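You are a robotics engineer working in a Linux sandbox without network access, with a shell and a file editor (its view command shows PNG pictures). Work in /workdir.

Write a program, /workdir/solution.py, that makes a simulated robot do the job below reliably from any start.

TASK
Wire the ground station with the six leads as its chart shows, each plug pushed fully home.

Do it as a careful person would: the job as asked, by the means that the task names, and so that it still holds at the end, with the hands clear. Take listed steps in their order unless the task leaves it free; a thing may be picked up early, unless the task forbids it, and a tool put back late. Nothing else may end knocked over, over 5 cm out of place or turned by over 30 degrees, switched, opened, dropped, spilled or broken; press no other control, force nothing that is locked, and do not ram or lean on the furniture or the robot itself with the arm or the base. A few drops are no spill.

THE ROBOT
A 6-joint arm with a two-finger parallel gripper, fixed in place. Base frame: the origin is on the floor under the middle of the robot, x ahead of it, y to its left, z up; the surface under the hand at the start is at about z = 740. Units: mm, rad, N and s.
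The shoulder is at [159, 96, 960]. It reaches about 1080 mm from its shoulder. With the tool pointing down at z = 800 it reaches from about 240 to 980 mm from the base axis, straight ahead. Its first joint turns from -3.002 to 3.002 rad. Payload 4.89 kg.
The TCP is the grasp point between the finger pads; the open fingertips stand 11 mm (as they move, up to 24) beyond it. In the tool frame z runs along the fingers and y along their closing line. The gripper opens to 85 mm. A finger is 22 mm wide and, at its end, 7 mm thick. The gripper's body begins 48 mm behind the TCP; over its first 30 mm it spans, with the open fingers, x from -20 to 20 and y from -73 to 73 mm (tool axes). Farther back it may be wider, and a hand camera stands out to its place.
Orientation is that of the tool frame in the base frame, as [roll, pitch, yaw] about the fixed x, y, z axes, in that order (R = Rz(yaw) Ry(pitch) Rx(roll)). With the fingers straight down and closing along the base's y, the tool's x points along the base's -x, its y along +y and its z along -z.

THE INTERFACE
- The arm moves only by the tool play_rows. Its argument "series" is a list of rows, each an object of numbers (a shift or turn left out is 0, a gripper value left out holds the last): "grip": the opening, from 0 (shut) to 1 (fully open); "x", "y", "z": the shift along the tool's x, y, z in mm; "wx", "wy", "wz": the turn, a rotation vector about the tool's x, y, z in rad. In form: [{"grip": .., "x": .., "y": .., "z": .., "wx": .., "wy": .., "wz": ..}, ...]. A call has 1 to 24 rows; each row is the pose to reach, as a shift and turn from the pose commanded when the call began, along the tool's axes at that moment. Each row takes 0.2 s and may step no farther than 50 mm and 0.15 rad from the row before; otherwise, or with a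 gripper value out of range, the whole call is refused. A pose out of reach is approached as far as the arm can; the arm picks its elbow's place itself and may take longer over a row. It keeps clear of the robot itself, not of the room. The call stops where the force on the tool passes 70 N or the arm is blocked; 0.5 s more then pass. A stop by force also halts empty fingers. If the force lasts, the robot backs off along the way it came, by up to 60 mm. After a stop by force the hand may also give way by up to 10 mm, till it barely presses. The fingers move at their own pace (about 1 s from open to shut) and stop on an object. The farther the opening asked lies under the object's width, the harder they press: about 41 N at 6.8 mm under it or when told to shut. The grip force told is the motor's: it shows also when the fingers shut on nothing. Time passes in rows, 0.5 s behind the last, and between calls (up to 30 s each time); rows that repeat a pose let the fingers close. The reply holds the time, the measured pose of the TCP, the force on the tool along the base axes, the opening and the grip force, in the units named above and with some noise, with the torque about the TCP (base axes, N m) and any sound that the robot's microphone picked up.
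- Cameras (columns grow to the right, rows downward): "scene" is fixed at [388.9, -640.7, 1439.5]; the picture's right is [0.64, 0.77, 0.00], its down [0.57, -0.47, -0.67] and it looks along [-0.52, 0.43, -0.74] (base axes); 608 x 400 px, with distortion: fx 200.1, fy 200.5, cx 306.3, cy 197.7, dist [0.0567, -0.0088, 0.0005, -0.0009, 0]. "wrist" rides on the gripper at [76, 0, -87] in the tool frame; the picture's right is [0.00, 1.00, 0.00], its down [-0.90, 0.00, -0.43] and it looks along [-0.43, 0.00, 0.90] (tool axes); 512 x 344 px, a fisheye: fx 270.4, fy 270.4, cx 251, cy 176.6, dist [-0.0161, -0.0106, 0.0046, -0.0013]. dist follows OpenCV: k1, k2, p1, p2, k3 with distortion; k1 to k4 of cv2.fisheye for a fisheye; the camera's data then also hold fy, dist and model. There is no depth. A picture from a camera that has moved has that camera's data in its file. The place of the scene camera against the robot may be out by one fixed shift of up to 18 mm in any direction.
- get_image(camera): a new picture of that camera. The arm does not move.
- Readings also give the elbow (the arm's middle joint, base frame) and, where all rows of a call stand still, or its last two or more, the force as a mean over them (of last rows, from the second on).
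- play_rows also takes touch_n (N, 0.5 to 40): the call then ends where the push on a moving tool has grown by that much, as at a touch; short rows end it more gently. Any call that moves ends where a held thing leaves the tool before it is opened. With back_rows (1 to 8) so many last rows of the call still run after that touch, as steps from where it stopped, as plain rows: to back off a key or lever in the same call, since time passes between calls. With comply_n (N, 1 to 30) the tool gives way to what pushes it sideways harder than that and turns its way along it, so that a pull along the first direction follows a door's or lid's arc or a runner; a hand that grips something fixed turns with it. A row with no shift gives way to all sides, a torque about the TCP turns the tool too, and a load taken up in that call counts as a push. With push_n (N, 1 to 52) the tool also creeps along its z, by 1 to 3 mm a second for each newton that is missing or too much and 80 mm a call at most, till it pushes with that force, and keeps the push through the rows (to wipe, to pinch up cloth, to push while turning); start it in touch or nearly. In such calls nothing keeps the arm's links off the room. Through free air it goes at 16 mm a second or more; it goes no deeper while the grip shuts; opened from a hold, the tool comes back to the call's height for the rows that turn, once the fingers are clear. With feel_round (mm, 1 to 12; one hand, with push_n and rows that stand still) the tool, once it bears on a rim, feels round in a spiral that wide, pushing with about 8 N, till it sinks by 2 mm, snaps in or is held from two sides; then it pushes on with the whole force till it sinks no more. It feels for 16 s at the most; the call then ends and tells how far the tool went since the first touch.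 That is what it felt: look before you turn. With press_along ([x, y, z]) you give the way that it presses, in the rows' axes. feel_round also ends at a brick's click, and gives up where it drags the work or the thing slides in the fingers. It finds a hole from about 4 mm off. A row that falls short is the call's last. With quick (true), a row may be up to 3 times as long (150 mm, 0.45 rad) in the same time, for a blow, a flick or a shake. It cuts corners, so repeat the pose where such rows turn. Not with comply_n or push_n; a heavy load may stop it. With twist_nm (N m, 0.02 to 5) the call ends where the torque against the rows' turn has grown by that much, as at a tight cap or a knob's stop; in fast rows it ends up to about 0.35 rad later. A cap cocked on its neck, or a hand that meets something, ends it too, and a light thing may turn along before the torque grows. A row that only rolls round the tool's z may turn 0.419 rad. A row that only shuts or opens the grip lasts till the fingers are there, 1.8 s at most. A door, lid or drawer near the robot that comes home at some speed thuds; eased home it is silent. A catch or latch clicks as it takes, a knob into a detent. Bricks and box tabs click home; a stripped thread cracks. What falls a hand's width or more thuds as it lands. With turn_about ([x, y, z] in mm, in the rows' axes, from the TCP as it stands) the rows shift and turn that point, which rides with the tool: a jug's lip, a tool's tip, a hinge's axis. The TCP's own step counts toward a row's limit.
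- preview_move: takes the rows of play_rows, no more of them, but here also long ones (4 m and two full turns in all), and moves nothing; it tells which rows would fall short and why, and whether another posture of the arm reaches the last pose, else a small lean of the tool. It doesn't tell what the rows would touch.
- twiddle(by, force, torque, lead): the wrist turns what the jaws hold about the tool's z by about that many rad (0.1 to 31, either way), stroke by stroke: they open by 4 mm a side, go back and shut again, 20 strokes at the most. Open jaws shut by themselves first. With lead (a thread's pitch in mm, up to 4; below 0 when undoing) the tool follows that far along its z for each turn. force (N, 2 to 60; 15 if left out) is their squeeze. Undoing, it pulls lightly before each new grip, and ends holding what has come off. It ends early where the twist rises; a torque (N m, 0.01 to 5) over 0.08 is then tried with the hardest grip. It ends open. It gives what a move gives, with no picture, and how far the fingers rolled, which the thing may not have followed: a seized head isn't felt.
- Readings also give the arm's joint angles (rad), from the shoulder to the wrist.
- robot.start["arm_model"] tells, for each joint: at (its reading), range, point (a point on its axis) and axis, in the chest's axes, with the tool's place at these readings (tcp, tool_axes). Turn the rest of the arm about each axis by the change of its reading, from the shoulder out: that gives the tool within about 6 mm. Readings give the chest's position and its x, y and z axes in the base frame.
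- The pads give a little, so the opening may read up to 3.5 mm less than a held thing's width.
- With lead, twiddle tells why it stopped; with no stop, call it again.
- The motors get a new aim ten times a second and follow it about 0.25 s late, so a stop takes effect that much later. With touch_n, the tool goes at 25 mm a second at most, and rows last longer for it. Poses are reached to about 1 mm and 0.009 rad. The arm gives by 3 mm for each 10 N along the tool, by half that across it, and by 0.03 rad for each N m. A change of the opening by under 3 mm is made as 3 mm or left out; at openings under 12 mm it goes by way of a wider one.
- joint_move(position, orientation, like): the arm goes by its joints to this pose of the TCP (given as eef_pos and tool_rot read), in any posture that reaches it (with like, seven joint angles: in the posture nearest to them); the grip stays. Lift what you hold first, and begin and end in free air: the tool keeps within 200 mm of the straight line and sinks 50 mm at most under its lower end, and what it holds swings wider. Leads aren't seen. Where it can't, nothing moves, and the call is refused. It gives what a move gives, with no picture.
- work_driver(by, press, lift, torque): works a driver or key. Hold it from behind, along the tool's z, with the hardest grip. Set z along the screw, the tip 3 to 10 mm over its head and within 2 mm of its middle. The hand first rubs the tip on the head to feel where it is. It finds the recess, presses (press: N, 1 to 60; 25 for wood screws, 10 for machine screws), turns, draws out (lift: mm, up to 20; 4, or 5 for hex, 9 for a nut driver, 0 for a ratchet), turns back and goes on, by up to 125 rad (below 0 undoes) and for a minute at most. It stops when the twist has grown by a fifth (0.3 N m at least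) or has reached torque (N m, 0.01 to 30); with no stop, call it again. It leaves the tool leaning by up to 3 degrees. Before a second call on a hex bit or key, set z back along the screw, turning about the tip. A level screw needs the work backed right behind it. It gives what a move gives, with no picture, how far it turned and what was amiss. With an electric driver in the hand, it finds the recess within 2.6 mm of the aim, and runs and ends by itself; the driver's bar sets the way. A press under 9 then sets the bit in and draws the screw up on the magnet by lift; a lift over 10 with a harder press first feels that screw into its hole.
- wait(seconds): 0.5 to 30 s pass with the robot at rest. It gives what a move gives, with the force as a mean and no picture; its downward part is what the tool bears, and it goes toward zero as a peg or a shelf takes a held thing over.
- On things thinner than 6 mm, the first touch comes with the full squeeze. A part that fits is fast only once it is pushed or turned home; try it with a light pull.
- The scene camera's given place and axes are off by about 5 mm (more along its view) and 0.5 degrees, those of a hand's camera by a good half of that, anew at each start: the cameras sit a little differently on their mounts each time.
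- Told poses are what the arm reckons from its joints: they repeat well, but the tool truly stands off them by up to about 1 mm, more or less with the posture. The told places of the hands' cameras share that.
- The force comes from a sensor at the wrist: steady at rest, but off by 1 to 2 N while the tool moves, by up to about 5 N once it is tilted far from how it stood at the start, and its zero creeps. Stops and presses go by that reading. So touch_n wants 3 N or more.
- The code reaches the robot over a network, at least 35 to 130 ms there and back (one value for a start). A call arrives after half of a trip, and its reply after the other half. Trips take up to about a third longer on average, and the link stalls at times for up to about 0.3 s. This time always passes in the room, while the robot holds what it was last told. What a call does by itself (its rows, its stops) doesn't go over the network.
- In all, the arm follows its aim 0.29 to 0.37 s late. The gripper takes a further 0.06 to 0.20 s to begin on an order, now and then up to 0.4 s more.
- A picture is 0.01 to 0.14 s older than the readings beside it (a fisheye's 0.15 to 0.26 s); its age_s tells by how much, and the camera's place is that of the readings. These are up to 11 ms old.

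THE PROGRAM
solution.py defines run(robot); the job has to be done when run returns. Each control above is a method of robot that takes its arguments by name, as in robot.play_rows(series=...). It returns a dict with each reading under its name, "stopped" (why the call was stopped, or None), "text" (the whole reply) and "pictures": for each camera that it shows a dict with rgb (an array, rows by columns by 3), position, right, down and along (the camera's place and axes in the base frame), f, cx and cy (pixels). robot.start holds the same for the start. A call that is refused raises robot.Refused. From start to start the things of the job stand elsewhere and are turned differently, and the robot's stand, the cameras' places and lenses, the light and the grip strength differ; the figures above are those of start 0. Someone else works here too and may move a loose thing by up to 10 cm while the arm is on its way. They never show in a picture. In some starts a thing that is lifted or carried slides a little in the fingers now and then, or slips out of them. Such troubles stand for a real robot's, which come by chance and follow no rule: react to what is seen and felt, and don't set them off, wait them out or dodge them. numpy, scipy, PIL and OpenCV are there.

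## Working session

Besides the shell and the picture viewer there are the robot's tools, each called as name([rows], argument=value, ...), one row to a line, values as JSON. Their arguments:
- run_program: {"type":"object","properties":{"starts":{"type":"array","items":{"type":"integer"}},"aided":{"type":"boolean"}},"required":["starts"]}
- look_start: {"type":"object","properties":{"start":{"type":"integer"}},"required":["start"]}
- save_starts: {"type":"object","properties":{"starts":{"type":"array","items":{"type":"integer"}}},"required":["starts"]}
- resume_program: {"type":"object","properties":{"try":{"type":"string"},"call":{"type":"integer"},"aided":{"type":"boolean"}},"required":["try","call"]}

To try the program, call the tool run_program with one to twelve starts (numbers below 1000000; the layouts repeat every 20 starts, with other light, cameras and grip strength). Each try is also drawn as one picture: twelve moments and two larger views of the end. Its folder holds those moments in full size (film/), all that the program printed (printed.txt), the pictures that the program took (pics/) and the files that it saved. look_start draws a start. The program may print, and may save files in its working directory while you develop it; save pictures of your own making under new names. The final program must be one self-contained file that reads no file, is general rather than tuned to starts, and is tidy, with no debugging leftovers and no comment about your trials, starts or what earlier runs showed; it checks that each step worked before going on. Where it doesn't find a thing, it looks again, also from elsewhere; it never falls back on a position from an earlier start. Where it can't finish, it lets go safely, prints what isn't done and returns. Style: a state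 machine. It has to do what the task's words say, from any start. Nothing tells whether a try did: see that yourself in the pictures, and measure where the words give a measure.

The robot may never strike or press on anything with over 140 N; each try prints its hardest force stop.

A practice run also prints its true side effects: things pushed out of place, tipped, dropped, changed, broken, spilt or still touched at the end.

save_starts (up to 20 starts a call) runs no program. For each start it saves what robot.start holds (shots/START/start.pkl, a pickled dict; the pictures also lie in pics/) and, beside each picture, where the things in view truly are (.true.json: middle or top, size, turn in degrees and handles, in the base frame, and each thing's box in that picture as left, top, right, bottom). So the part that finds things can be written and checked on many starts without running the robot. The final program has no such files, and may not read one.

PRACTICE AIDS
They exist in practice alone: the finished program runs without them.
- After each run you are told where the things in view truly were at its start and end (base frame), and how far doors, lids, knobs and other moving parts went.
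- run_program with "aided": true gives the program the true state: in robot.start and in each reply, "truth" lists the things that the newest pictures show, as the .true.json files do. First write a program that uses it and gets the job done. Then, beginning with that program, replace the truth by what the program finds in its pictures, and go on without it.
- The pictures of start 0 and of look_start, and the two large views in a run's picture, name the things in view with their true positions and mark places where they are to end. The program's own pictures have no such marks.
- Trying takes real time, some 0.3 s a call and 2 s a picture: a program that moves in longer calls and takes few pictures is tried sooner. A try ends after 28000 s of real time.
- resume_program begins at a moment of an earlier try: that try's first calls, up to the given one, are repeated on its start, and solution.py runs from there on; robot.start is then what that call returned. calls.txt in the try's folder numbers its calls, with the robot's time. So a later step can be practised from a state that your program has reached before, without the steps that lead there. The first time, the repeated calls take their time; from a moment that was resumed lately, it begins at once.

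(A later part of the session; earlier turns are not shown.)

```bash
cd /workdir && cat src/p4_plan*; cat dev/ftop.py dev/fin.py
```

```text
# ---------------------------------------------------------------- planning

FIXTURES = [  # boxes (low corner, high corner) that the hand keeps out of
    ((-900, -1500, -100), (900, 900, 0)),                                  # table
    ((-38, -572, 0), (52, 38, 7)),                                         # board
    ((UNIT_FRONT, UNITS[-1][0], 0), (UNIT_BACK, UNITS[0][1], SOCKET_Z)),   # units
    ((40, -128, 0), (78, 10, 120)),                                        # aerials
    ((35, -560, 0), (72, -438, 118)),                                      # screen
    ((80, -540, 0), (400, 10, 100)),                                       # chart
    ((105, -540, 0), (400, 10, 200)),
    ((135, -540, 0), (400, 10, 300)),
    ((330, -1500, 0), (900, 900, 900)),                                    # wall
]
PICK_GAPS, RELEASE_GAP = (16.0, 8.0), 9.0  # how much wider than the plug the fingers open
TRAVEL_Z = 280.0  # above the loops of the leads
HANG_Z = 560.0    # a lead that is held this high hangs free, and any that lay across it has slid off
TRAIL = 40.0      # its free plug comes down this far to the side of the hand
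LIFT = 35.0


@functools.cache
def hand_points(opening):
    """Points of the hand in the tool frame, each with the room that it needs."""
    points = []
    for near, far in itertools.pairwise(np.array(hand_sections(opening))):
        for z, x, inner, outer in np.linspace(near, far, 4, endpoint=False):
            room = 0.5 + min(5, 0.12 * (FINGER_END - z))
            points += [(x * a, y * b, z, room) for a in (-1, 0, 1) for b in (-1, 1)
                       for y in np.linspace(inner, outer, 2 if z > -15 else 4)]
    points += [(0, 0, z, 46) for z in range(-110, -220, -25)]
    points += [(0, 0, -242, 66), (82, 0, -100, 30), (55, 0, -112, 16)]
    points += [(-48, y, z, 14) for y in (-12, 12) for z in (-82, -108)]
    return np.array(points)


def clearance(points, room, boxes):
    low, high = boxes[:, 0, None], boxes[:, 1, None]
    outside = np.maximum(low - points, points - high)
    return (np.linalg.norm(outside.clip(0), axis=-1) + outside.max(-1).clip(None, 0)).min(0) - room


@dataclass
class Grasp:
    """A pose of the tool, the plug as it then sits in the tool frame, and the opening on it and before."""
    pose: tuple
    held: Plug
    width: float
    opening: float
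    cost: float
    slack: float = 1.5

    def explains(self, opening):
        return self.width - 2.5 < opening < self.width + self.slack


@dataclass
class Plan:
    """How a plug is taken and carried: to a socket, with the tool turned by lean, or to a free spot."""
    grasp: Grasp
    cost: float
    lean: float = None
    landing: np.ndarray = None  # where the lead's free plug comes to lie
    others: list = None         # the plugs of the other leads
    spot: Plug = None


def tool_for(held, pos, rot):
    """The tool's pose that puts the held plug at pos, turned by rot."""
    tool = rot @ held.rot.T
    return pos - tool @ held.pos, tool


def over_socket(held, name, lean, height):
    """The tool's pose, pointing toward the heading lean, with the pin at that height over the socket."""
    upright = plug_axes(lean + math.pi, math.pi / 2)
    return tool_for(held, seat_of(name) + UP * (height + PIN[held.kind]), upright)


def approach_of(pose):
    """The way in to a grasp: a pose to look from, one just over the plug, and the grasp."""
    return [shifted(pose, UP * 20 - pose[1][:, 2] * 80), shifted(pose, UP * 12 - pose[1][:, 2] * 10), pose]


def withdrawal(pose):
    """The way out from a seated plug: back along the fingers, then toward the front."""
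    first = shifted(pose, UP * 8 - pose[1][:, 2] * 40)
    return [first, shifted(first, UP * 15 - X * 40)]


def make_grasp(plug, slope, skew=0.0, roll=0.0, gap=PICK_GAPS[0], camera_ahead=True, floor=0.0):
    """Fingers at that slope to the plug, from behind it; the plug turns by skew and roll as they shut."""
    dip = math.asin(np.clip(-plug.axis[2], -1, 1))
    rot = plug_axes(heading_of(plug.axis), dip) @ turn(UP * skew) @ turn(X * roll)
    on_edge = plug.kind == BLUE and abs(plug.rot[:, 1] @ rot[:, 2]) > 0.6
    width, height = (THICKNESS[BLUE], WIDTH[BLUE]) if on_edge else (WIDTH[plug.kind], THICKNESS[plug.kind])
    tool = rot @ turn(Y * (slope - math.pi / 2)) @ np.diag([1.0, -1, -1])
    side = 1 if slope < math.pi / 2 else -1
    back = side * min(2.5 + 2 * FINGER_HALF * math.sin(slope) - BODY / 2, 11)
    corner = tool @ [-side * FINGER_HALF, 0, FINGER_END]  # the fingertips' lowest
    pos = plug.pos - rot[:, 0] * back - rot[:, 2] * max(height / 2, 6) - corner
    lowest = (pos[2] + tool[2, 2] * FINGER_END - abs(tool[2, 0]) * FINGER_HALF
              - abs(tool[2, 1]) * ((width + gap) / 2 + 7))
    pos = pos + rot[:, 2] * max(0, floor + 1 - lowest) / max(rot[2, 2], 0.5)
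    depth = (plug.pos - pos - corner) @ rot[:, 2]
    if not camera_ahead:
        tool = tool @ HALF_TURN
    held = Plug(plug.kind, (plug.pos - pos) @ tool, tool.T @ rot)
    return Grasp((pos, tool), held, width, width + gap, 0.7 * max(0, 4 - depth) + 20 * (depth < -2.5))


class Planner:
    """Chooses grasps and paths that keep the hand and wrist clear of the station."""

    def __init__(self, arm, plugged, views, plugs):
        self.arm, self.kin, self.views, self.plugs = arm, arm.kin, views, plugs
        standing = [socket_at(name) + [(-7, -8, 0), (7, 8, BODY + RELIEF)] for name in plugged]
        self.boxes = np.array(FIXTURES + standing, float)

    def hand_fits(self, poses, opening):
        hand = hand_points(opening)
        return all(clearance(hand[:, :3] @ rot.T + pos, hand[:, 3], self.boxes).min() >= 0
                   for pos, rot in poses)

    def arm_fits(self, poses):
        """Whether the joints can follow the poses, with the wrist clear."""
        q = self.kin.solve(*poses[0])
        for pose in poses:
            q = q if q is None else self.kin.follow(q, *pose)
            if not self.kin.allows(q) or clearance(self.kin.forward(q)[2][3:5], 62, self.boxes).min() < 0:
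                return False
        return True

    def clear_path(self, corners, opening):
        """The poses through the corners if the hand and wrist stay clear on them, else None."""
        path = self.kin.through(corners, 25)
        return path if path and self.hand_fits(path[2::2], opening) and self.arm_fits(path[::2]) else None

    def allows(self, grasp, corners):
        """Whether the plug can be fetched and carried through the corners, as the robot itself judges too."""
        way_in = approach_of(grasp.pose)
        path = self.clear_path([grasp.pose] + corners, grasp.width)
        if path is None or not self.arm_fits(way_in + path[:4]):
            return False
        travel = self.kin.through([self.arm.aim] + self.arm.overhead(way_in[0]))
        return travel is not None and self.arm.reaches(travel[::6] + way_in * 3 + path[::2] + path[-1:])

    def clutter(self, points):
        """How much of these points on the table is covered by leads."""
        return sum(covered(self.views, kind, points) for kind in PAINT)

    def cords_beside(self, middle, heading, half_length, width, opening):
        """How much of the table is covered by leads where the fingertips come down and shut."""
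        side = np.arange(width / 2 + 3, opening / 2 + 9, 1.5)
        return self.clutter(grid(np.r_[middle[:2], CORD / 2], toward(heading), toward(heading + math.pi / 2),
                                 np.arange(-half_length, half_length + 1, 2.0), np.r_[-side, side]))

    def meets_plug(self, grasp, plug):
        """Whether the fingers would meet another plug as they come down or shut."""
        pos, rot = grasp.pose
        points = np.array([(x, side * y, FINGER_END - up)
                           for up in range(0, 21, 5) for x in np.linspace(-FINGER_HALF, FINGER_HALF, 5)
                           for y in np.linspace(grasp.width / 2 + 1, grasp.opening / 2 + 7 + up / 5, 5)
                           for side in (-1, 1)]) @ rot.T + pos
        for other in self.plugs:
            if other.match > 0.55 and 8 < norm(other.pos - plug.pos) and norm(other.pos - pos) < 80:
                half = np.array([BODY, WIDTH[other.kind], THICKNESS[other.kind]]) / 2
                core = (-half[0] - RELIEF, -3, -3), (half[0] + PIN[other.kind], 3, 3)
                boxes = np.array([(-half, half), core])
                if clearance((points - other.pos) @ other.rot, 0.5, boxes).min() < 0:
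                    return True
        return False

    def grasps(self, plug, slopes, sides, chance):
        """The grasps with room for the hand, about the best first. Chance varies them from try to try."""
        @functools.cache
        def clutter(skew, from_front, gap):
            heading = heading_of(plug.axis) + skew
            middle = plug.pos + toward(heading) * (7 if from_front else -7)
            return self.cords_beside(middle, heading, 8, WIDTH[plug.kind], WIDTH[plug.kind] + gap)

        options = [(abs(slope - slopes[0]) * 4 + abs(skew) * 5 + abs(roll) * 7 + (PICK_GAPS[0] - gap) / 5
                    + 12 * clutter(skew, slope > math.pi / 2, gap) + chance(), slope, skew, roll, gap, ahead)
                   for slope in slopes for skew in (0, 0.07, -0.07, 0.15, -0.15, 0.3, -0.3)
                   for roll in (0, 0.15, -0.15, 0.35, -0.35) for gap in PICK_GAPS for ahead in sides]
        for cost, slope, skew, roll, gap, ahead in sorted(options):
            over_cords = clutter(skew, slope > math.pi / 2, gap) > 0.04
            for floor in (CORD - 0.7, 7, SOCKET_Z) if over_cords else (0, CORD, 7, SOCKET_Z):
                grasp = make_grasp(plug, slope, skew, roll, gap, ahead, floor)
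                if grasp.cost < 20 and self.hand_fits(approach_of(grasp.pose)[::-1], grasp.opening):
                    if not self.meets_plug(grasp, plug) and self.arm_fits(approach_of(grasp.pose)):
                        grasp.cost += cost
                        yield grasp
                    break

    def cord_grasps(self, plug, chance):
        """The grasps on the cord behind a plug, with the fingers straight down."""
        *_, (paths, _) = follow_cord(self.views, plug, 130)
        for i in range(2, len(paths[0]) - 2):
            point, heading = paths[0, i], heading_of(paths[0, i - 2] - paths[0, i + 2])
            pos = np.r_[point[:2], max(point[2] - 9, 0.7) + FINGER_END]
            cost = 5 + i / 5 + 30 * self.cords_beside(point, heading, 11, CORD, CORD + 10)
            for tool in (tool_frame(heading, 0), tool_frame(heading + math.pi, 0)):
                held = Plug(plug.kind, (plug.pos - pos) @ tool, tool.T @ plug_axes(heading_of(plug.axis)))
                grasp = Grasp((pos, tool), held, CORD, CORD + 10, cost + chance(), slack=4)
                way_in = approach_of(grasp.pose)
                if (self.hand_fits(way_in, grasp.opening) and not self.meets_plug(grasp, plug)
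                        and self.arm_fits(way_in)):
                    yield grasp

    def leans(self, grasp, name):
        """The headings, best first, from which the hand can push the plug into the socket and get away."""
        if grasp.held.kind != BLUE:
            leans = (0, 0.2, -0.2, 0.4, -0.4, 0.7, -0.7)
        elif grasp.width == WIDTH[BLUE]:
            leans = (0,)
        else:
            leans = np.array([-1, 1]) * way_along(name) * math.pi / 2
        for lean in leans:
            down = [over_socket(grasp.held, name, lean, height) for height in (12, -PIN[grasp.held.kind])]
            down += withdrawal(down[-1])
            if self.hand_fits(down, grasp.width + RELEASE_GAP) and self.arm_fits(down):
                yield lean

    def way_to_socket(self, held, name, lean):
        """The last corners of every carry: in from the front, which pushes the loops of other leads back."""
        hover = over_socket(held, name, lean, 12)
        return [shifted(hover, UP * 14 - X * 55), hover]

    def landing(self, name, others):
        """Where the free plug of a hanging lead should come down, clear of those plugs, and the cost."""
        lines = np.array([other.along(d) for other in others for d in range(20, -180, -20)] + [UP * 999])

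        def cost(place):
            crowding = np.exp(-(np.linalg.norm(lines - place, axis=1) / 45) ** 2).sum()
            return crowding + ((place[1] - middle) / 70) ** 2 + max(0, place[1] + 80) / 10
        middle = SOCKETS[name][0] - TRAIL * way_along(name)
        best = min((np.array([-135, middle + shift, 6]) for shift in range(-100, 101, 10)), key=cost)
        return best, cost(best)

    def hangs(self, start, name, landing):
        """Ways to lift a whole lead till it hangs, and to let it down with its free plug at the landing."""
        way = way_along(name)
        y = landing[1] + TRAIL * way
        for x, tilt, z in ((-180, 0.6, HANG_Z), (-165, 0.35, HANG_Z), (-135, 0.2, HANG_Z - 50)):
            top = np.array([np.clip(start[0][0], -190, x + 15), min(start[0][1], -40), z])
            rot = tool_frame(self.kin.bearing(np.array([x, y, 0])), tilt)
            yield [self.kin.raised(start, top), (np.array([x, y, z]), rot @ turn(UP * 1.6 * way)),
                   (np.array([x + 15, y, 210]), rot @ turn(UP * 1.2 * way))]

    def swings(self, start, name, lean):
        """Ways to turn the free plug of a lead upright, within the reach of its cord."""
        y = (start[0][1] + SOCKETS[name][0]) / 2
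        for x, tilt in ((-125, 0.5), (-100, 0.25)):
            yield [(np.array([x, y, 115]), tool_frame(lean * 0.7, tilt))]

    def ways(self, held, start, name, lean, landing):
        """The ways to carry a plug from start to its socket; without a landing, its other end is in."""
        for way in self.swings(start, name, lean) if landing is None else self.hangs(start, name, landing):
            yield way + self.way_to_socket(held, name, lean)

    def direct(self, plug, name, anchored, chance):
        """The plan to take a plug to its socket at one go, or None. anchored: its other end is in."""
        others = [other for other in self.plugs if other is not plug]
        alike = [other for other in others if other.kind == plug.kind]
        partner = None if anchored else cord_of(self.views, plug, alike)[0]
        others = [other for other in others if other is not partner]
        landing, crowding = (None, 0) if anchored else self.landing(name, others)
        slopes, tried = np.radians([54, 49, 58, 44, 38, 32]), 0
        for grasp in itertools.islice(self.grasps(plug, slopes, (True,), chance), 60):
            lifted = shifted(grasp.pose, UP * LIFT)
            for lean in itertools.islice(self.leans(grasp, name), 2):
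                for way in self.ways(grasp.held, lifted, name, lean, landing):
                    if self.allows(grasp, [lifted] + way):
                        return Plan(grasp, grasp.cost + 0.3 * lean ** 2 + crowding, lean, landing, others)
                    tried += 1
            if tried > 40:
                break
        return None

    def spots(self, plug, anchor):
        """Free places on the table, best first, from which a plug can be taken to a socket."""
        spots, headings = [], np.arange(-8, 8) * math.pi / 8
        for x, dy, heading in itertools.product((-110, -145, -180), range(-120, 121, 30), headings):
            y = np.clip((plug.pos if anchor is None else anchor)[1] + dy, -640, -30)
            spot = Plug(plug.kind, np.array([x, y, THICKNESS[plug.kind] / 2]), plug_axes(heading))
            cost = norm(spot.pos - plug.pos) / 80 + abs(wrap(heading - heading_of(plug.axis)))
            if anchor is not None:
                away = (spot.pos - anchor) * (1, 1, 0)
                cost += abs(norm(away) - 190) / 25 + 2.5 * abs(wrap(heading - heading_of(away)))
            if norm(spot.pos - plug.pos) > 30 or spot.axis @ plug.axis < 0.8:
                spots.append((cost, spot))

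        def crowding(spot):
            along, across = np.arange(-40, 30, 3.0), np.arange(-24, 25, 3.0)
            return 15 * self.clutter(grid(spot.pos * (1, 1, 0.4), spot.axis, spot.rot[:, 1], along, across))
        spots = sorted(spots, key=lambda s: s[0])[:60]
        return [spot for _, spot in sorted(spots, key=lambda s: s[0] + crowding(s[1]))]

    def way_to_spot(self, held, start, spot):
        """Corners from start over to where the held plug lies just above the spot."""
        pos, rot = tool_for(held, spot.pos, spot.rot)
        lowest = pos[2] + rot[2, 2] * FINGER_END - abs(rot[2, 0]) * FINGER_HALF
        end = (pos + UP * max(1.5, 2 - lowest), rot)
        return [shifted(start, UP * LIFT), shifted(end, UP * max(LIFT, start[0][2] - end[0][2])), end]

    def restage(self, plug, anchor, chance, failures):
        """The plan to lay a plug where it is easier to take, or None. After failures, its cord is taken."""
        slopes = np.radians([80, 65, 52, 100, 115, 130, 40])
        grasps = list(itertools.islice(self.grasps(plug, slopes, (True, False), chance), 8))
        for grasp in grasps:
            grasp.cost += 2 * failures + 20 * max(0, 0.65 - plug.match)
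        grasps += sorted(self.cord_grasps(plug, chance), key=lambda grasp: grasp.cost)[:4]
        grasps.sort(key=lambda grasp: grasp.cost)
        for spot in self.spots(plug, anchor)[:25 * bool(grasps)]:
            again = make_grasp(spot, 0.9)
            lifted = shifted(again.pose, UP * LIFT)
            if self.hand_fits(approach_of(again.pose), 30) and self.allows(again, [lifted]):
                for grasp in grasps:
                    if self.allows(grasp, self.way_to_spot(grasp.held, grasp.pose, spot)):
                        return Plan(grasp, grasp.cost + 8, spot=spot)
        return None
# ftop.py run k... : top view of the k-th surveys of a try of the final build
exec(open('/workdir/dev/fin.py').read())
def surveys(F):
    Z=[json.load(open(f[:-3]+'json'))['position'][2] for f in F]; i=7; out=[]
    while i<len(F):
        if all(z>1040 for z in Z[i:i+6]) and i+6<=len(F):
            j=i
            while j<len(F) and j<i+7 and Z[j]>1040: j+=1
            out.append(F[i:j]); i=j
        else: i+=1
    return out
def mosaic(V,c=1.6):
    P=grid(np.array([0,0,3.]),X,Y,np.arange(90,-400,-c),np.arange(140,-760,-c)); acc=0; w=0
    for v in V:
        colours(v); k=v.sample(v.open,P)*(np.linalg.norm(P-v.pos,axis=-1)/400)**-14; acc=acc+v.sample(v.rgb.astype(np.float32),P)*k[...,None]; w=w+k
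    return (acc/(w[...,None]+1e-12))[...,::-1].astype(np.uint8).copy()
if __name__=='__main__' and 'ftop' in sys.argv[0]:
    ims=[]
    for a in sys.argv[1:]:
        if not a.isdigit(): F,view=setup(a); S=surveys(F); run=a; continue
        im=mosaic([view(f) for f in S[int(a)]]); cv2.putText(im,run.split('start')[1]+' '+a,(3,14),0,0.5,(0,255,255),1); ims.append(im)
    while len(ims)%3: ims.append(ims[0]*0)
    cv2.imwrite('view/a.png',np.vstack([np.hstack(ims[i:i+3]) for i in range(0,len(ims),3)]))
# helpers for tries of the final build: views from the saved pictures
exec(open('/workdir/dev/lib.py').read())
def pic(f):
    d=json.load(open(f[:-3]+'json')); d={k:np.array(v) if isinstance(v,list) else v for k,v in d.items()}; d['rgb']=cv2.imread(f)[...,::-1].copy(); return d
def num(f): return int(f.split('/')[-1].split('_')[0])
def setup(run):
    F=sorted(glob.glob(run+'/pics/*_wrist.png'),key=num)[1:]; base=(np.zeros(3),np.eye(3))
    for f in F[:3]:
        v=View(pic(f),base); m=find_station(v,v.pos+v.rot[:,2]*(v.pos[2]-780)/-v.rot[2,2])
        if m[0]>0.5: break
    frame,mount=calibrate([pic(x) for x in F[F.index(f)+1:F.index(f)+7]],station_frame(*m[1:]))
    def view(f,opening=85):
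        p=pic(f); cam=np.column_stack([p['right'],p['down'],p['along']]); c=np.array([[0,-0.903,-0.43],[1,0,0],[0,-0.43,0.903]])
        rot=cam@c.T; pos=p['position']-rot@CAMERA_AT
        v=View(p,frame,mount,(((pos-frame[0])@frame[1],frame[1].T@rot),opening)); v.frame=frame; return v
    return F,view
```

```bash
cd /workdir && cat src/p0_head* src/p1_arm* src/p2_station*
```

```text
"""Wire the ground station with its six leads.

The hand camera finds the station and is calibrated on its sockets. From then on all poses are
in the station frame: the origin is on the table under the modem's socket, x points to the back
of the station, y to its left and z up. Lengths are in mm, angles in rad, forces in N.
"""
import functools
import itertools
import math
import pickle  # DEV
from dataclasses import dataclass, replace

import cv2
import numpy as np
from scipy import ndimage
from scipy.optimize import least_squares
from scipy.spatial.transform import Rotation

X, Y, UP = np.eye(3)
RED, YELLOW, BLUE = "power", "video", "data"

# The station as it is built: each socket's place along the row and the lead it takes.
SOCKETS = {
    "MODEM USB": (0, BLUE),
    "RECEIVER 9V": (-72, RED),
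    "RECEIVER OUT": (-108, YELLOW),
    "RECORDER USB": (-172, BLUE),
    "RECORDER IN": (-208, YELLOW),
    "RECORDER OUT": (-242, YELLOW),
    "RECORDER 5V": (-276, RED),
    "POWER 9V": (-336, RED),
    "POWER 5V": (-370, RED),
    "POWER 12V": (-404, RED),
    "MONITOR IN": (-476, YELLOW),
    "MONITOR 12V": (-518, RED),
}
# The chart, in working order: the data lead needs the most room, and the long links arch over others.
CHART = [
    ("MODEM USB", "RECORDER USB"),
    ("MONITOR 12V", "POWER 12V"),
    ("POWER 5V", "RECORDER 5V"),
    ("RECORDER IN", "RECEIVER OUT"),
    ("POWER 9V", "RECEIVER 9V"),
    ("MONITOR IN", "RECORDER OUT"),
]
UNITS = [  # from y, to y, colour
    (-25, 25, (175, 160, 140)),
    (-131, -49, (50, 75, 130)),
    (-299, -149, (105, 95, 95)),
    (-425, -315, (85, 130, 85)),
    (-557, -441, (70, 62, 60)),
]
PAINT = {RED: (200, 60, 50), YELLOW: (220, 180, 60), BLUE: (55, 85, 160)}
WOOD = (190, 145, 95)
TABLE_Z = 740.0  # in the base frame, roughly
SOCKET_Z = 43.0
UNIT_FRONT, UNIT_BACK = -25.0, 39.0

# A plug, from its shoulder: the pin ahead of it, the body and the strain relief behind it.
BODY, RELIEF, CORD = 26.0, 11.0, 3.5
WIDTH = {RED: 12.0, YELLOW: 12.0, BLUE: 16.0}
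THICKNESS = {RED: 12.0, YELLOW: 12.0, BLUE: 8.0}
PIN = {RED: 9.0, YELLOW: 14.0, BLUE: 9.0}
CORD_LENGTH = 368.0  # between the two strain reliefs

FULL_OPENING = 85.0
FINGER_END, FINGER_HALF = 24.2, 11.0
CAMERA_AT = np.array([76.0, 0.0, -87.0])
CAMERA_AIM = np.array([-0.33, 0.0, 0.944])  # the middle of the view above the fingers
HALF_TURN = np.diag([-1.0, -1.0, 1.0])


# ---------------------------------------------------------------- geometry

def norm(v):
    return float(np.linalg.norm(v))


def unit(v):
    return np.asarray(v, float) / norm(v)


def turn(vector):
    """The matrix of a rotation vector."""
    return cv2.Rodrigues(np.asarray(vector, float))[0]


def turn_vector(matrix):
    return Rotation.from_matrix(matrix).as_rotvec()


def swing(a, b):
    """The least rotation vector that takes direction a to direction b."""
    axis = np.cross(a, b)
    return axis * math.atan2(norm(axis), a @ b) / max(norm(axis), 1e-9)


def wrap(angle):
    return (angle + math.pi) % math.tau - math.pi


def toward(heading):
    return np.array([math.cos(heading), math.sin(heading), 0.0])


def heading_of(v):
    return math.atan2(v[1], v[0])


def tool_frame(heading, tilt):
    """Fingers down and tilted toward the heading, with the camera on the side behind them."""
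    y = np.cross(UP, toward(heading))
    z = toward(heading) * math.sin(tilt) - UP * math.cos(tilt)
    return np.column_stack([np.cross(y, z), y, z])


def grid(origin, a, b, along_a, along_b):
    return origin + np.asarray(along_a)[:, None, None] * a + np.asarray(along_b)[None, :, None] * b


def socket_at(name):
    return np.array([0.0, SOCKETS[name][0], SOCKET_Z])


def other_end(name):
    return next(other for link in CHART if name in link for other in link if other != name)


def way_along(name):
    """1 if the socket's lead goes to the right from there, else -1."""
    return 1 if SOCKETS[other_end(name)][0] < SOCKETS[name][0] else -1


def seat_of(name):
    """The middle of a plug that is home in the socket."""
    return socket_at(name) + UP * BODY / 2


def shifted(pose, shift):
    return pose[0] + shift, pose[1]


def look_pose(target, rot, distance):
    """The tool's place from which, turned by rot, the camera sees the target at that distance."""
    return target - rot @ (CAMERA_AIM * distance + CAMERA_AT), rot


def hand_sections(opening):
    """Cross-sections (z, half x, inner y, outer y) of one finger and its links, tip first."""
    half = opening / 2
    end = FINGER_END - 13 * (opening / FULL_OPENING) ** 2
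    return [(end, 11, half, half + 7), (end - 37, 11, half, half + 15),
            (end - 45, 18, half - 4, half + 24), (-48, 20, 0, 60 + half * 0.3), (-78, 20, 0, 62)]


# ---------------------------------------------------------------- camera

class View:
    """A picture, with its lens and the camera's pose in the working frame."""

    def __init__(self, picture, frame, mount=np.zeros(6), hand=None):
        origin, axes = frame
        rot = np.column_stack([picture["right"], picture["down"], picture["along"]])
        self.rgb = picture["rgb"]
        self.pos = (picture["position"] + rot @ mount[:3] - origin) @ axes
        self.rot = axes.T @ rot @ turn(mount[3:] / 100)
        self.focal = np.array([picture["f"], picture["fy"]])
        self.centre = np.array([picture["cx"], picture["cy"]])
        self.fisheye = picture["model"] == "fisheye"
        self.dist = np.r_[picture["dist"][:4 if self.fisheye else 2][::-1], 1.0]
        self.hand = hand
        self.colours = None

    def project(self, points):
        q = (points - self.pos) @ self.rot
        r = np.hypot(q[..., 0], q[..., 1]) + 1e-9
        angle = np.arctan2(r, q[..., 2]) if self.fisheye else r / np.maximum(q[..., 2], 1)
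        scale = angle * np.polyval(self.dist, np.minimum(angle, 1.8) ** 2) / r
        return q[..., :2] * scale[..., None] * self.focal + self.centre

    def ray(self, pixels):
        """The directions in which the hand camera sees these pixels."""
        m = (pixels - self.centre) / self.focal
        angle = bent = np.hypot(m[..., 0], m[..., 1]) + 1e-9
        for _ in range(5):
            angle = bent / np.polyval(self.dist, angle ** 2)
        side = m * (np.sin(angle) / bent)[..., None]
        return np.concatenate([side, np.cos(angle)[..., None]], -1) @ self.rot.T

    def sample(self, image, points):
        """The image's values where a 2-d array of points is seen; zero outside the picture."""
        return cv2.remap(image, self.project(points).astype(np.float32), None, cv2.INTER_LINEAR)


# ---------------------------------------------------------------- arm

class Kinematics:
    """The arm's joints, from the model that the robot gives, in the working frame."""

    def __init__(self, start, frame):
        model = start["arm_model"]
        chest = frame[1].T @ np.array(start["chest axes"]).T
        offset = (start["chest position"] - frame[0]) @ frame[1]
        self.joints = [i for i, axis in enumerate(model["axis"]) if np.any(axis)]
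        self.zero = np.array(model["at"])[self.joints]
        self.limits = np.array(model["range"])[self.joints]
        self.points = np.array(model["point"])[self.joints] @ chest.T + offset
        self.axes = np.array([unit(model["axis"][i]) for i in self.joints]) @ chest.T
        self.tcp = chest @ model["tcp"] + offset
        self.tool = chest @ np.array(model["tool_axes"]).T

    def forward(self, q):
        """The tool's position and axes, and each joint's point and axis."""
        rot, shift, points, axes = np.eye(3), np.zeros(3), [], []
        for point, axis, angle in zip(self.points, self.axes, q - self.zero):
            points.append(rot @ point + shift)
            axes.append(rot @ axis)
            rot = rot @ turn(axis * angle)
            shift = points[-1] - rot @ point
        return rot @ self.tcp + shift, rot @ self.tool, np.array(points), np.array(axes)

    def follow(self, q, pos, rot):
        """The joint angles near q that reach the pose, whatever their limits, or None."""
        for _ in range(40):
            p, r, points, axes = self.forward(q)
            error = np.r_[(pos - p) / 300, cv2.Rodrigues(rot @ r.T)[0].ravel()]
            if np.abs(error).max() < 2e-3:
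                return q
            jacobian = np.vstack([np.cross(axes, p - points).T / 300, axes.T])
            step = jacobian.T @ np.linalg.solve(jacobian @ jacobian.T + 1e-3 * np.eye(6), error)
            q = q + step * min(1, 0.4 / np.abs(step).max())
        return None

    def bearing(self, pos):
        return heading_of(pos - self.points[0])

    def solve(self, pos, rot):
        """The joint angles that reach the pose in the arm's usual posture, or None."""
        q = self.zero.copy()
        q[0] += wrap(self.bearing(pos) - self.bearing(self.tcp))
        r = self.forward(q)[1]
        q = self.follow(q, pos, turn(swing(r[:, 2], rot[:, 2])) @ r)
        if q is not None:
            roll = self.forward(q)[1].T @ rot
            q[5] = wrap(q[5] + math.atan2(roll[1, 0], roll[0, 0]))
        return q

    def allows(self, q, margin=0.03):
        return (q is not None and np.all(q > self.limits[:, 0] + margin)
                and np.all(q < self.limits[:, 1] - margin))

    def raised(self, pose, pos):
        """The tool at pos with its fingers down, and its last joint about as it is at the pose."""
        q = self.solve(*pose)
        rot = turn(swing(pose[1][:, 2], -UP)) @ pose[1]
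        q = q if q is None else self.follow(q, pos, rot)
        return pos, rot if q is None else self.forward(np.r_[q[:5], np.clip(q[5], -2.9, 2.9)])[1]

    def through(self, corners, step=40):
        """Poses on straight lines through the corners, turning as the joints would, or None."""
        angles = [self.solve(*corner) for corner in corners]
        if angles[0] is None or not all(self.allows(q, 0.01) for q in angles[1:]):
            return None
        poses = [corners[0]]
        for (a, q0), (b, q1) in itertools.pairwise(zip(corners, angles)):
            n = max(1, math.ceil(norm(b[0] - a[0]) / step), math.ceil(norm(q1[3:] - q0[3:]) / 0.12))
            for f in np.arange(1, n + 1) / n:
                rot = self.forward(q0 + (q1 - q0) * f)[1] if f < 1 else b[1]
                poses += between(poses[-1], (a[0] + (b[0] - a[0]) * f, rot), step + 1, 0.148)
        return poses[1:]


class Blocked(Exception):
    """A move through free air did not arrive."""


def between(a, b, step, angle=0.13):
    """Evenly spaced poses on the straight way from pose a (left out) to pose b."""
    spin = turn_vector(b[1] @ a[1].T)
    n = max(1, math.ceil(norm(b[0] - a[0]) / step), math.ceil(norm(spin) / angle))
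    return [(a[0] + (b[0] - a[0]) * k / n, turn(spin * k / n) @ a[1]) for k in range(1, n + 1)]


class Arm:
    """Moves the tool through poses (position, axes) of the working frame."""

    def __init__(self, robot):
        self.robot = robot
        self.reply = robot.start
        self.mount = np.zeros(6)
        self.pops = 0
        self.use_frame(np.zeros(3), np.eye(3))

    def use_frame(self, origin, axes):
        self.frame = (origin, axes)
        self.kin = Kinematics(self.robot.start, self.frame)
        self.read(self.reply)
        self.aim = self.pose

    def read(self, reply):
        origin, axes = self.frame
        self.reply = reply
        self.pose = ((reply["eef_pos"] - origin) @ axes,
                     axes.T @ Rotation.from_euler("xyz", reply["tool_rot"]).as_matrix())
        self.force = np.array(reply.get("mean force") or reply["contact_force"]) @ axes
        self.opening = reply["gripper_width"]
        self.q = np.array(reply["joint angles"])[self.kin.joints]

    def rows(self, poses, opening=None):
        pos, rot = self.aim
        rows, last = [], np.zeros(3)
        for p, r in poses:
            spin = turn_vector(rot.T @ r)
            last = min(spin, spin * (1 - math.tau / max(norm(spin), 1e-9)), key=lambda s: norm(s - last))
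            values = np.r_[(p - pos) @ rot, last].tolist()
            rows.append(dict(zip(("x", "y", "z", "wx", "wy", "wz"), values)))
            if opening is not None:
                rows[-1]["grip"] = float(opening / FULL_OPENING)
        return rows

    def play(self, poses, opening=None, **options):
        """One call of the robot. Returns why it was stopped, or None."""
        self.read(self.robot.play_rows(series=self.rows(poses, opening), **options))
        self.aim = self.pose if self.reply["stopped"] else poses[-1]
        self.pops += self.heard("pop")
        if self.reply.get("heard"):  # DEV
            print("%.0f      heard" % self.reply["time"], self.reply["heard"], self.pose[0].round(), file=open("log.txt", "a"))  # DEV
        return self.reply["stopped"]

    def heard(self, sound):
        return sound in str(self.reply.get("heard"))

    def ease(self, shift, step=5):
        """Take the load off the tool and shift it, whether or not it gets all the way."""
        goal = shifted(self.pose, shift)
        self.play(between(self.aim, goal, step)[-20:] + [goal])

    def move(self, poses, opening=None, rest=2, **options):
        """Follow the poses through free air and come to rest at the last."""
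        poses = poses + [poses[-1]] * rest
        for i in range(0, len(poses), 20):
            stopped = self.play(poses[i:i + 20], opening, **options)
            missed = (norm(self.aim[0] - self.pose[0]) > 8
                      or norm(turn_vector(self.aim[1].T @ self.pose[1])) > 0.06)
            if stopped or missed:
                self.aim = self.pose
                raise Blocked(stopped or "the arm fell short")
        self.aim = self.pose

    def reaches(self, poses):
        """Whether the robot can follow these poses with room to spare from itself and its joints' stops."""
        def tighter(pose):  # high up, the upper arm leans back toward the robot's body
            inward = -toward(self.kin.bearing(pose[0]))
            return shifted(pose, (inward * 20 + UP * 10) * ((pose[0] + self.frame[0])[2] > TABLE_Z + 480))
        keep = np.unique(np.linspace(0, len(poses) - 1, 24).round().astype(int))
        try:
            reply = self.robot.preview_move(series=self.rows([tighter(poses[i]) for i in keep]))
        except self.robot.Refused:
            return False
        if not reply["text"].startswith("every row is in reach"):  # DEV
            print("     preview", self.aim[0].round(), "->", poses[-1][0].round(), self.q.round(2), poses[keep[int(reply["text"].split("(row ")[1].split(":")[0]) - 1]][0].round(), reply["text"][:400].split("(row")[1], file=open("preview.txt", "a"))  # DEV
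        return reply["text"].startswith("every row is in reach")

    def overhead(self, goal):
        """Corners from here to the goal by way of the travelling height."""
        ends = [self.kin.raised(pose, np.r_[pose[0][:2], TRAVEL_Z]) for pose in (self.aim, goal)
                if pose[0][2] < TRAVEL_Z - 30]
        return ends + [goal]

    def go(self, corners, opening=None, step=45, **options):
        """Travel through the corners if the arm can; tells whether it did."""
        way = self.kin.through([self.aim] + corners, step)
        if way is None or not self.reaches(way):
            return False
        self.move(way, opening, **options)
        return True

    def picture(self):
        reply = self.robot.get_image(camera="wrist")
        self.truth = reply.get("truth")  # DEV
        if reply.get("heard"):  # DEV
            print("      heard in picture", reply["heard"], file=open("log.txt", "a"))  # DEV
        return reply["pictures"]["wrist"]

    def view(self):
        picture = self.picture()
        view = View(picture, self.frame, self.mount, (self.pose, self.opening))
        view.truth, view.frame = self.truth, self.frame  # DEV
        return view


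# ---------------------------------------------------------------- finding the station

CALIBRATION = [  # where along the row to look, the tool's tilts to try, its roll, the camera's distance
    (-150, (-0.2, 0, 0.2), 0, 235), (-370, (-0.2, 0, 0.2), 0, 235),
    (-400, (0.55, 0.4), 0, 240), (-120, (0.55, 0.4), 0, 240),
    (-200, (0.4,), 1.4, 240), (-280, (0.7, 0.55), 2.6, 230),
]


def lab(rgb):
    return cv2.cvtColor(rgb.astype(np.float32) / 255, cv2.COLOR_RGB2Lab)


def station_frame(modem, heading):
    return modem - UP * SOCKET_Z, turn(UP * heading)


def find_station(view, middle):
    """Match the row of units around that place: (score, the modem's socket, heading)."""
    cell = 3.0
    xs, ys = np.arange(-36, 48, cell), np.arange(-570, 36, cell)
    x, y = np.meshgrid(xs, ys, indexing="ij")
    model = np.full(x.shape + (3,), WOOD, np.uint8)
    for low, high, colour in UNITS:
        model[(y > low) & (y < high) & (x > UNIT_FRONT) & (x < UNIT_BACK)] = colour
    for place, kind in SOCKETS.values():
        model[np.hypot(x, y - place) < 7.5] = PAINT[kind]
    model, image = (cv2.GaussianBlur(lab(i) * np.float32([0.4, 1, 1]), (0, 0), 1) for i in (model, view.rgb))
    middle = np.r_[middle[:2], TABLE_Z + SOCKET_Z]
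    span = np.arange(-660, 660, cell)

    def match(heading):
        a, b = toward(heading), toward(heading + math.pi / 2)
        scores = cv2.matchTemplate(view.sample(image, grid(middle, a, b, span, span)), model,
                                   cv2.TM_CCOEFF_NORMED)
        _, score, _, (j, i) = cv2.minMaxLoc(scores)
        return score, middle + (span[i] - xs[0]) * a + (span[j] - ys[0]) * b, heading

    rough = max(map(match, np.radians(np.arange(0, 360, 5))), key=lambda m: m[0])[2]
    return max(map(match, rough + np.radians(np.arange(-3, 3.1, 0.5))), key=lambda m: m[0])


def find_ring(view, image, name, reach):
    """The pixel at the middle of an empty socket's coloured ring, or None."""
    cell, kind, place = 0.25, SOCKETS[name][1], socket_at(name)
    inside = np.all(np.abs(view.project(place) - view.centre) < view.centre - 20)
    if not inside or unit(view.pos - place)[2] < 0.45:
        return None
    x, y = np.abs(np.mgrid[-12:12.1:cell, -12:12.1:cell])
    if kind == BLUE:
        ring = (x < 6.3) & (y < 10) & ~((x < 3.3) & (y < 7))
    else:
        ring = (np.hypot(x, y) < 7.5) & (np.hypot(x, y) > 3.9)
    channel = image @ np.float32({RED: (0, 1, 0), YELLOW: (0.5, 0, 1), BLUE: (0, 0, -1)}[kind])
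    span = np.arange(-12 - reach, 12.1 + reach, cell)
    scores = cv2.matchTemplate(view.sample(channel, grid(place, X, Y, span, span)),
                               cv2.GaussianBlur(ring.astype(np.float32), (0, 0), 0.8 / cell),
                               cv2.TM_CCOEFF_NORMED)
    _, score, _, (j, i) = cv2.minMaxLoc(scores)
    if score < 0.72 or min(i, j) == 0 or max(i, j) == len(scores) - 1:
        return None
    di, dj = ((a - c) / (a - 2 * b + c) / 2 for a, b, c in (scores[i - 1:i + 2, j], scores[i, j - 1:j + 2]))
    return view.project(place + np.array([(i + di) * cell - reach, (j + dj) * cell - reach, 0]))


def calibrate(pictures, frame):
    """Fit the station's frame and the camera's mount to the rings in the pictures, or give None."""
    def unpack(x):
        return (frame[0] + x[:3], turn(UP * x[3] / 100) @ frame[1]), x[4:]

    def errors(x, rings):
        views = [View(picture, *unpack(x)) for picture in pictures]
        return np.concatenate([views[k].project(place) - pixel for k, place, pixel in rings]
                              + [x[4:7] / 10, x[7:] / 2])

    x = np.zeros(10)
    for reach in (10, 3):
        rings = []
        for k, picture in enumerate(pictures):
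            view, image = View(picture, *unpack(x)), lab(picture["rgb"])
            found = [(k, socket_at(name), find_ring(view, image, name, reach)) for name in SOCKETS]
            rings += [ring for ring in found if ring[2] is not None]
        if len(rings) < 15:
            return None
        fit = least_squares(errors, x, args=(rings,), loss="soft_l1", f_scale=0.5)
        x = fit.x
    return unpack(x) if np.median(np.abs(fit.fun)) < 0.5 else None
```

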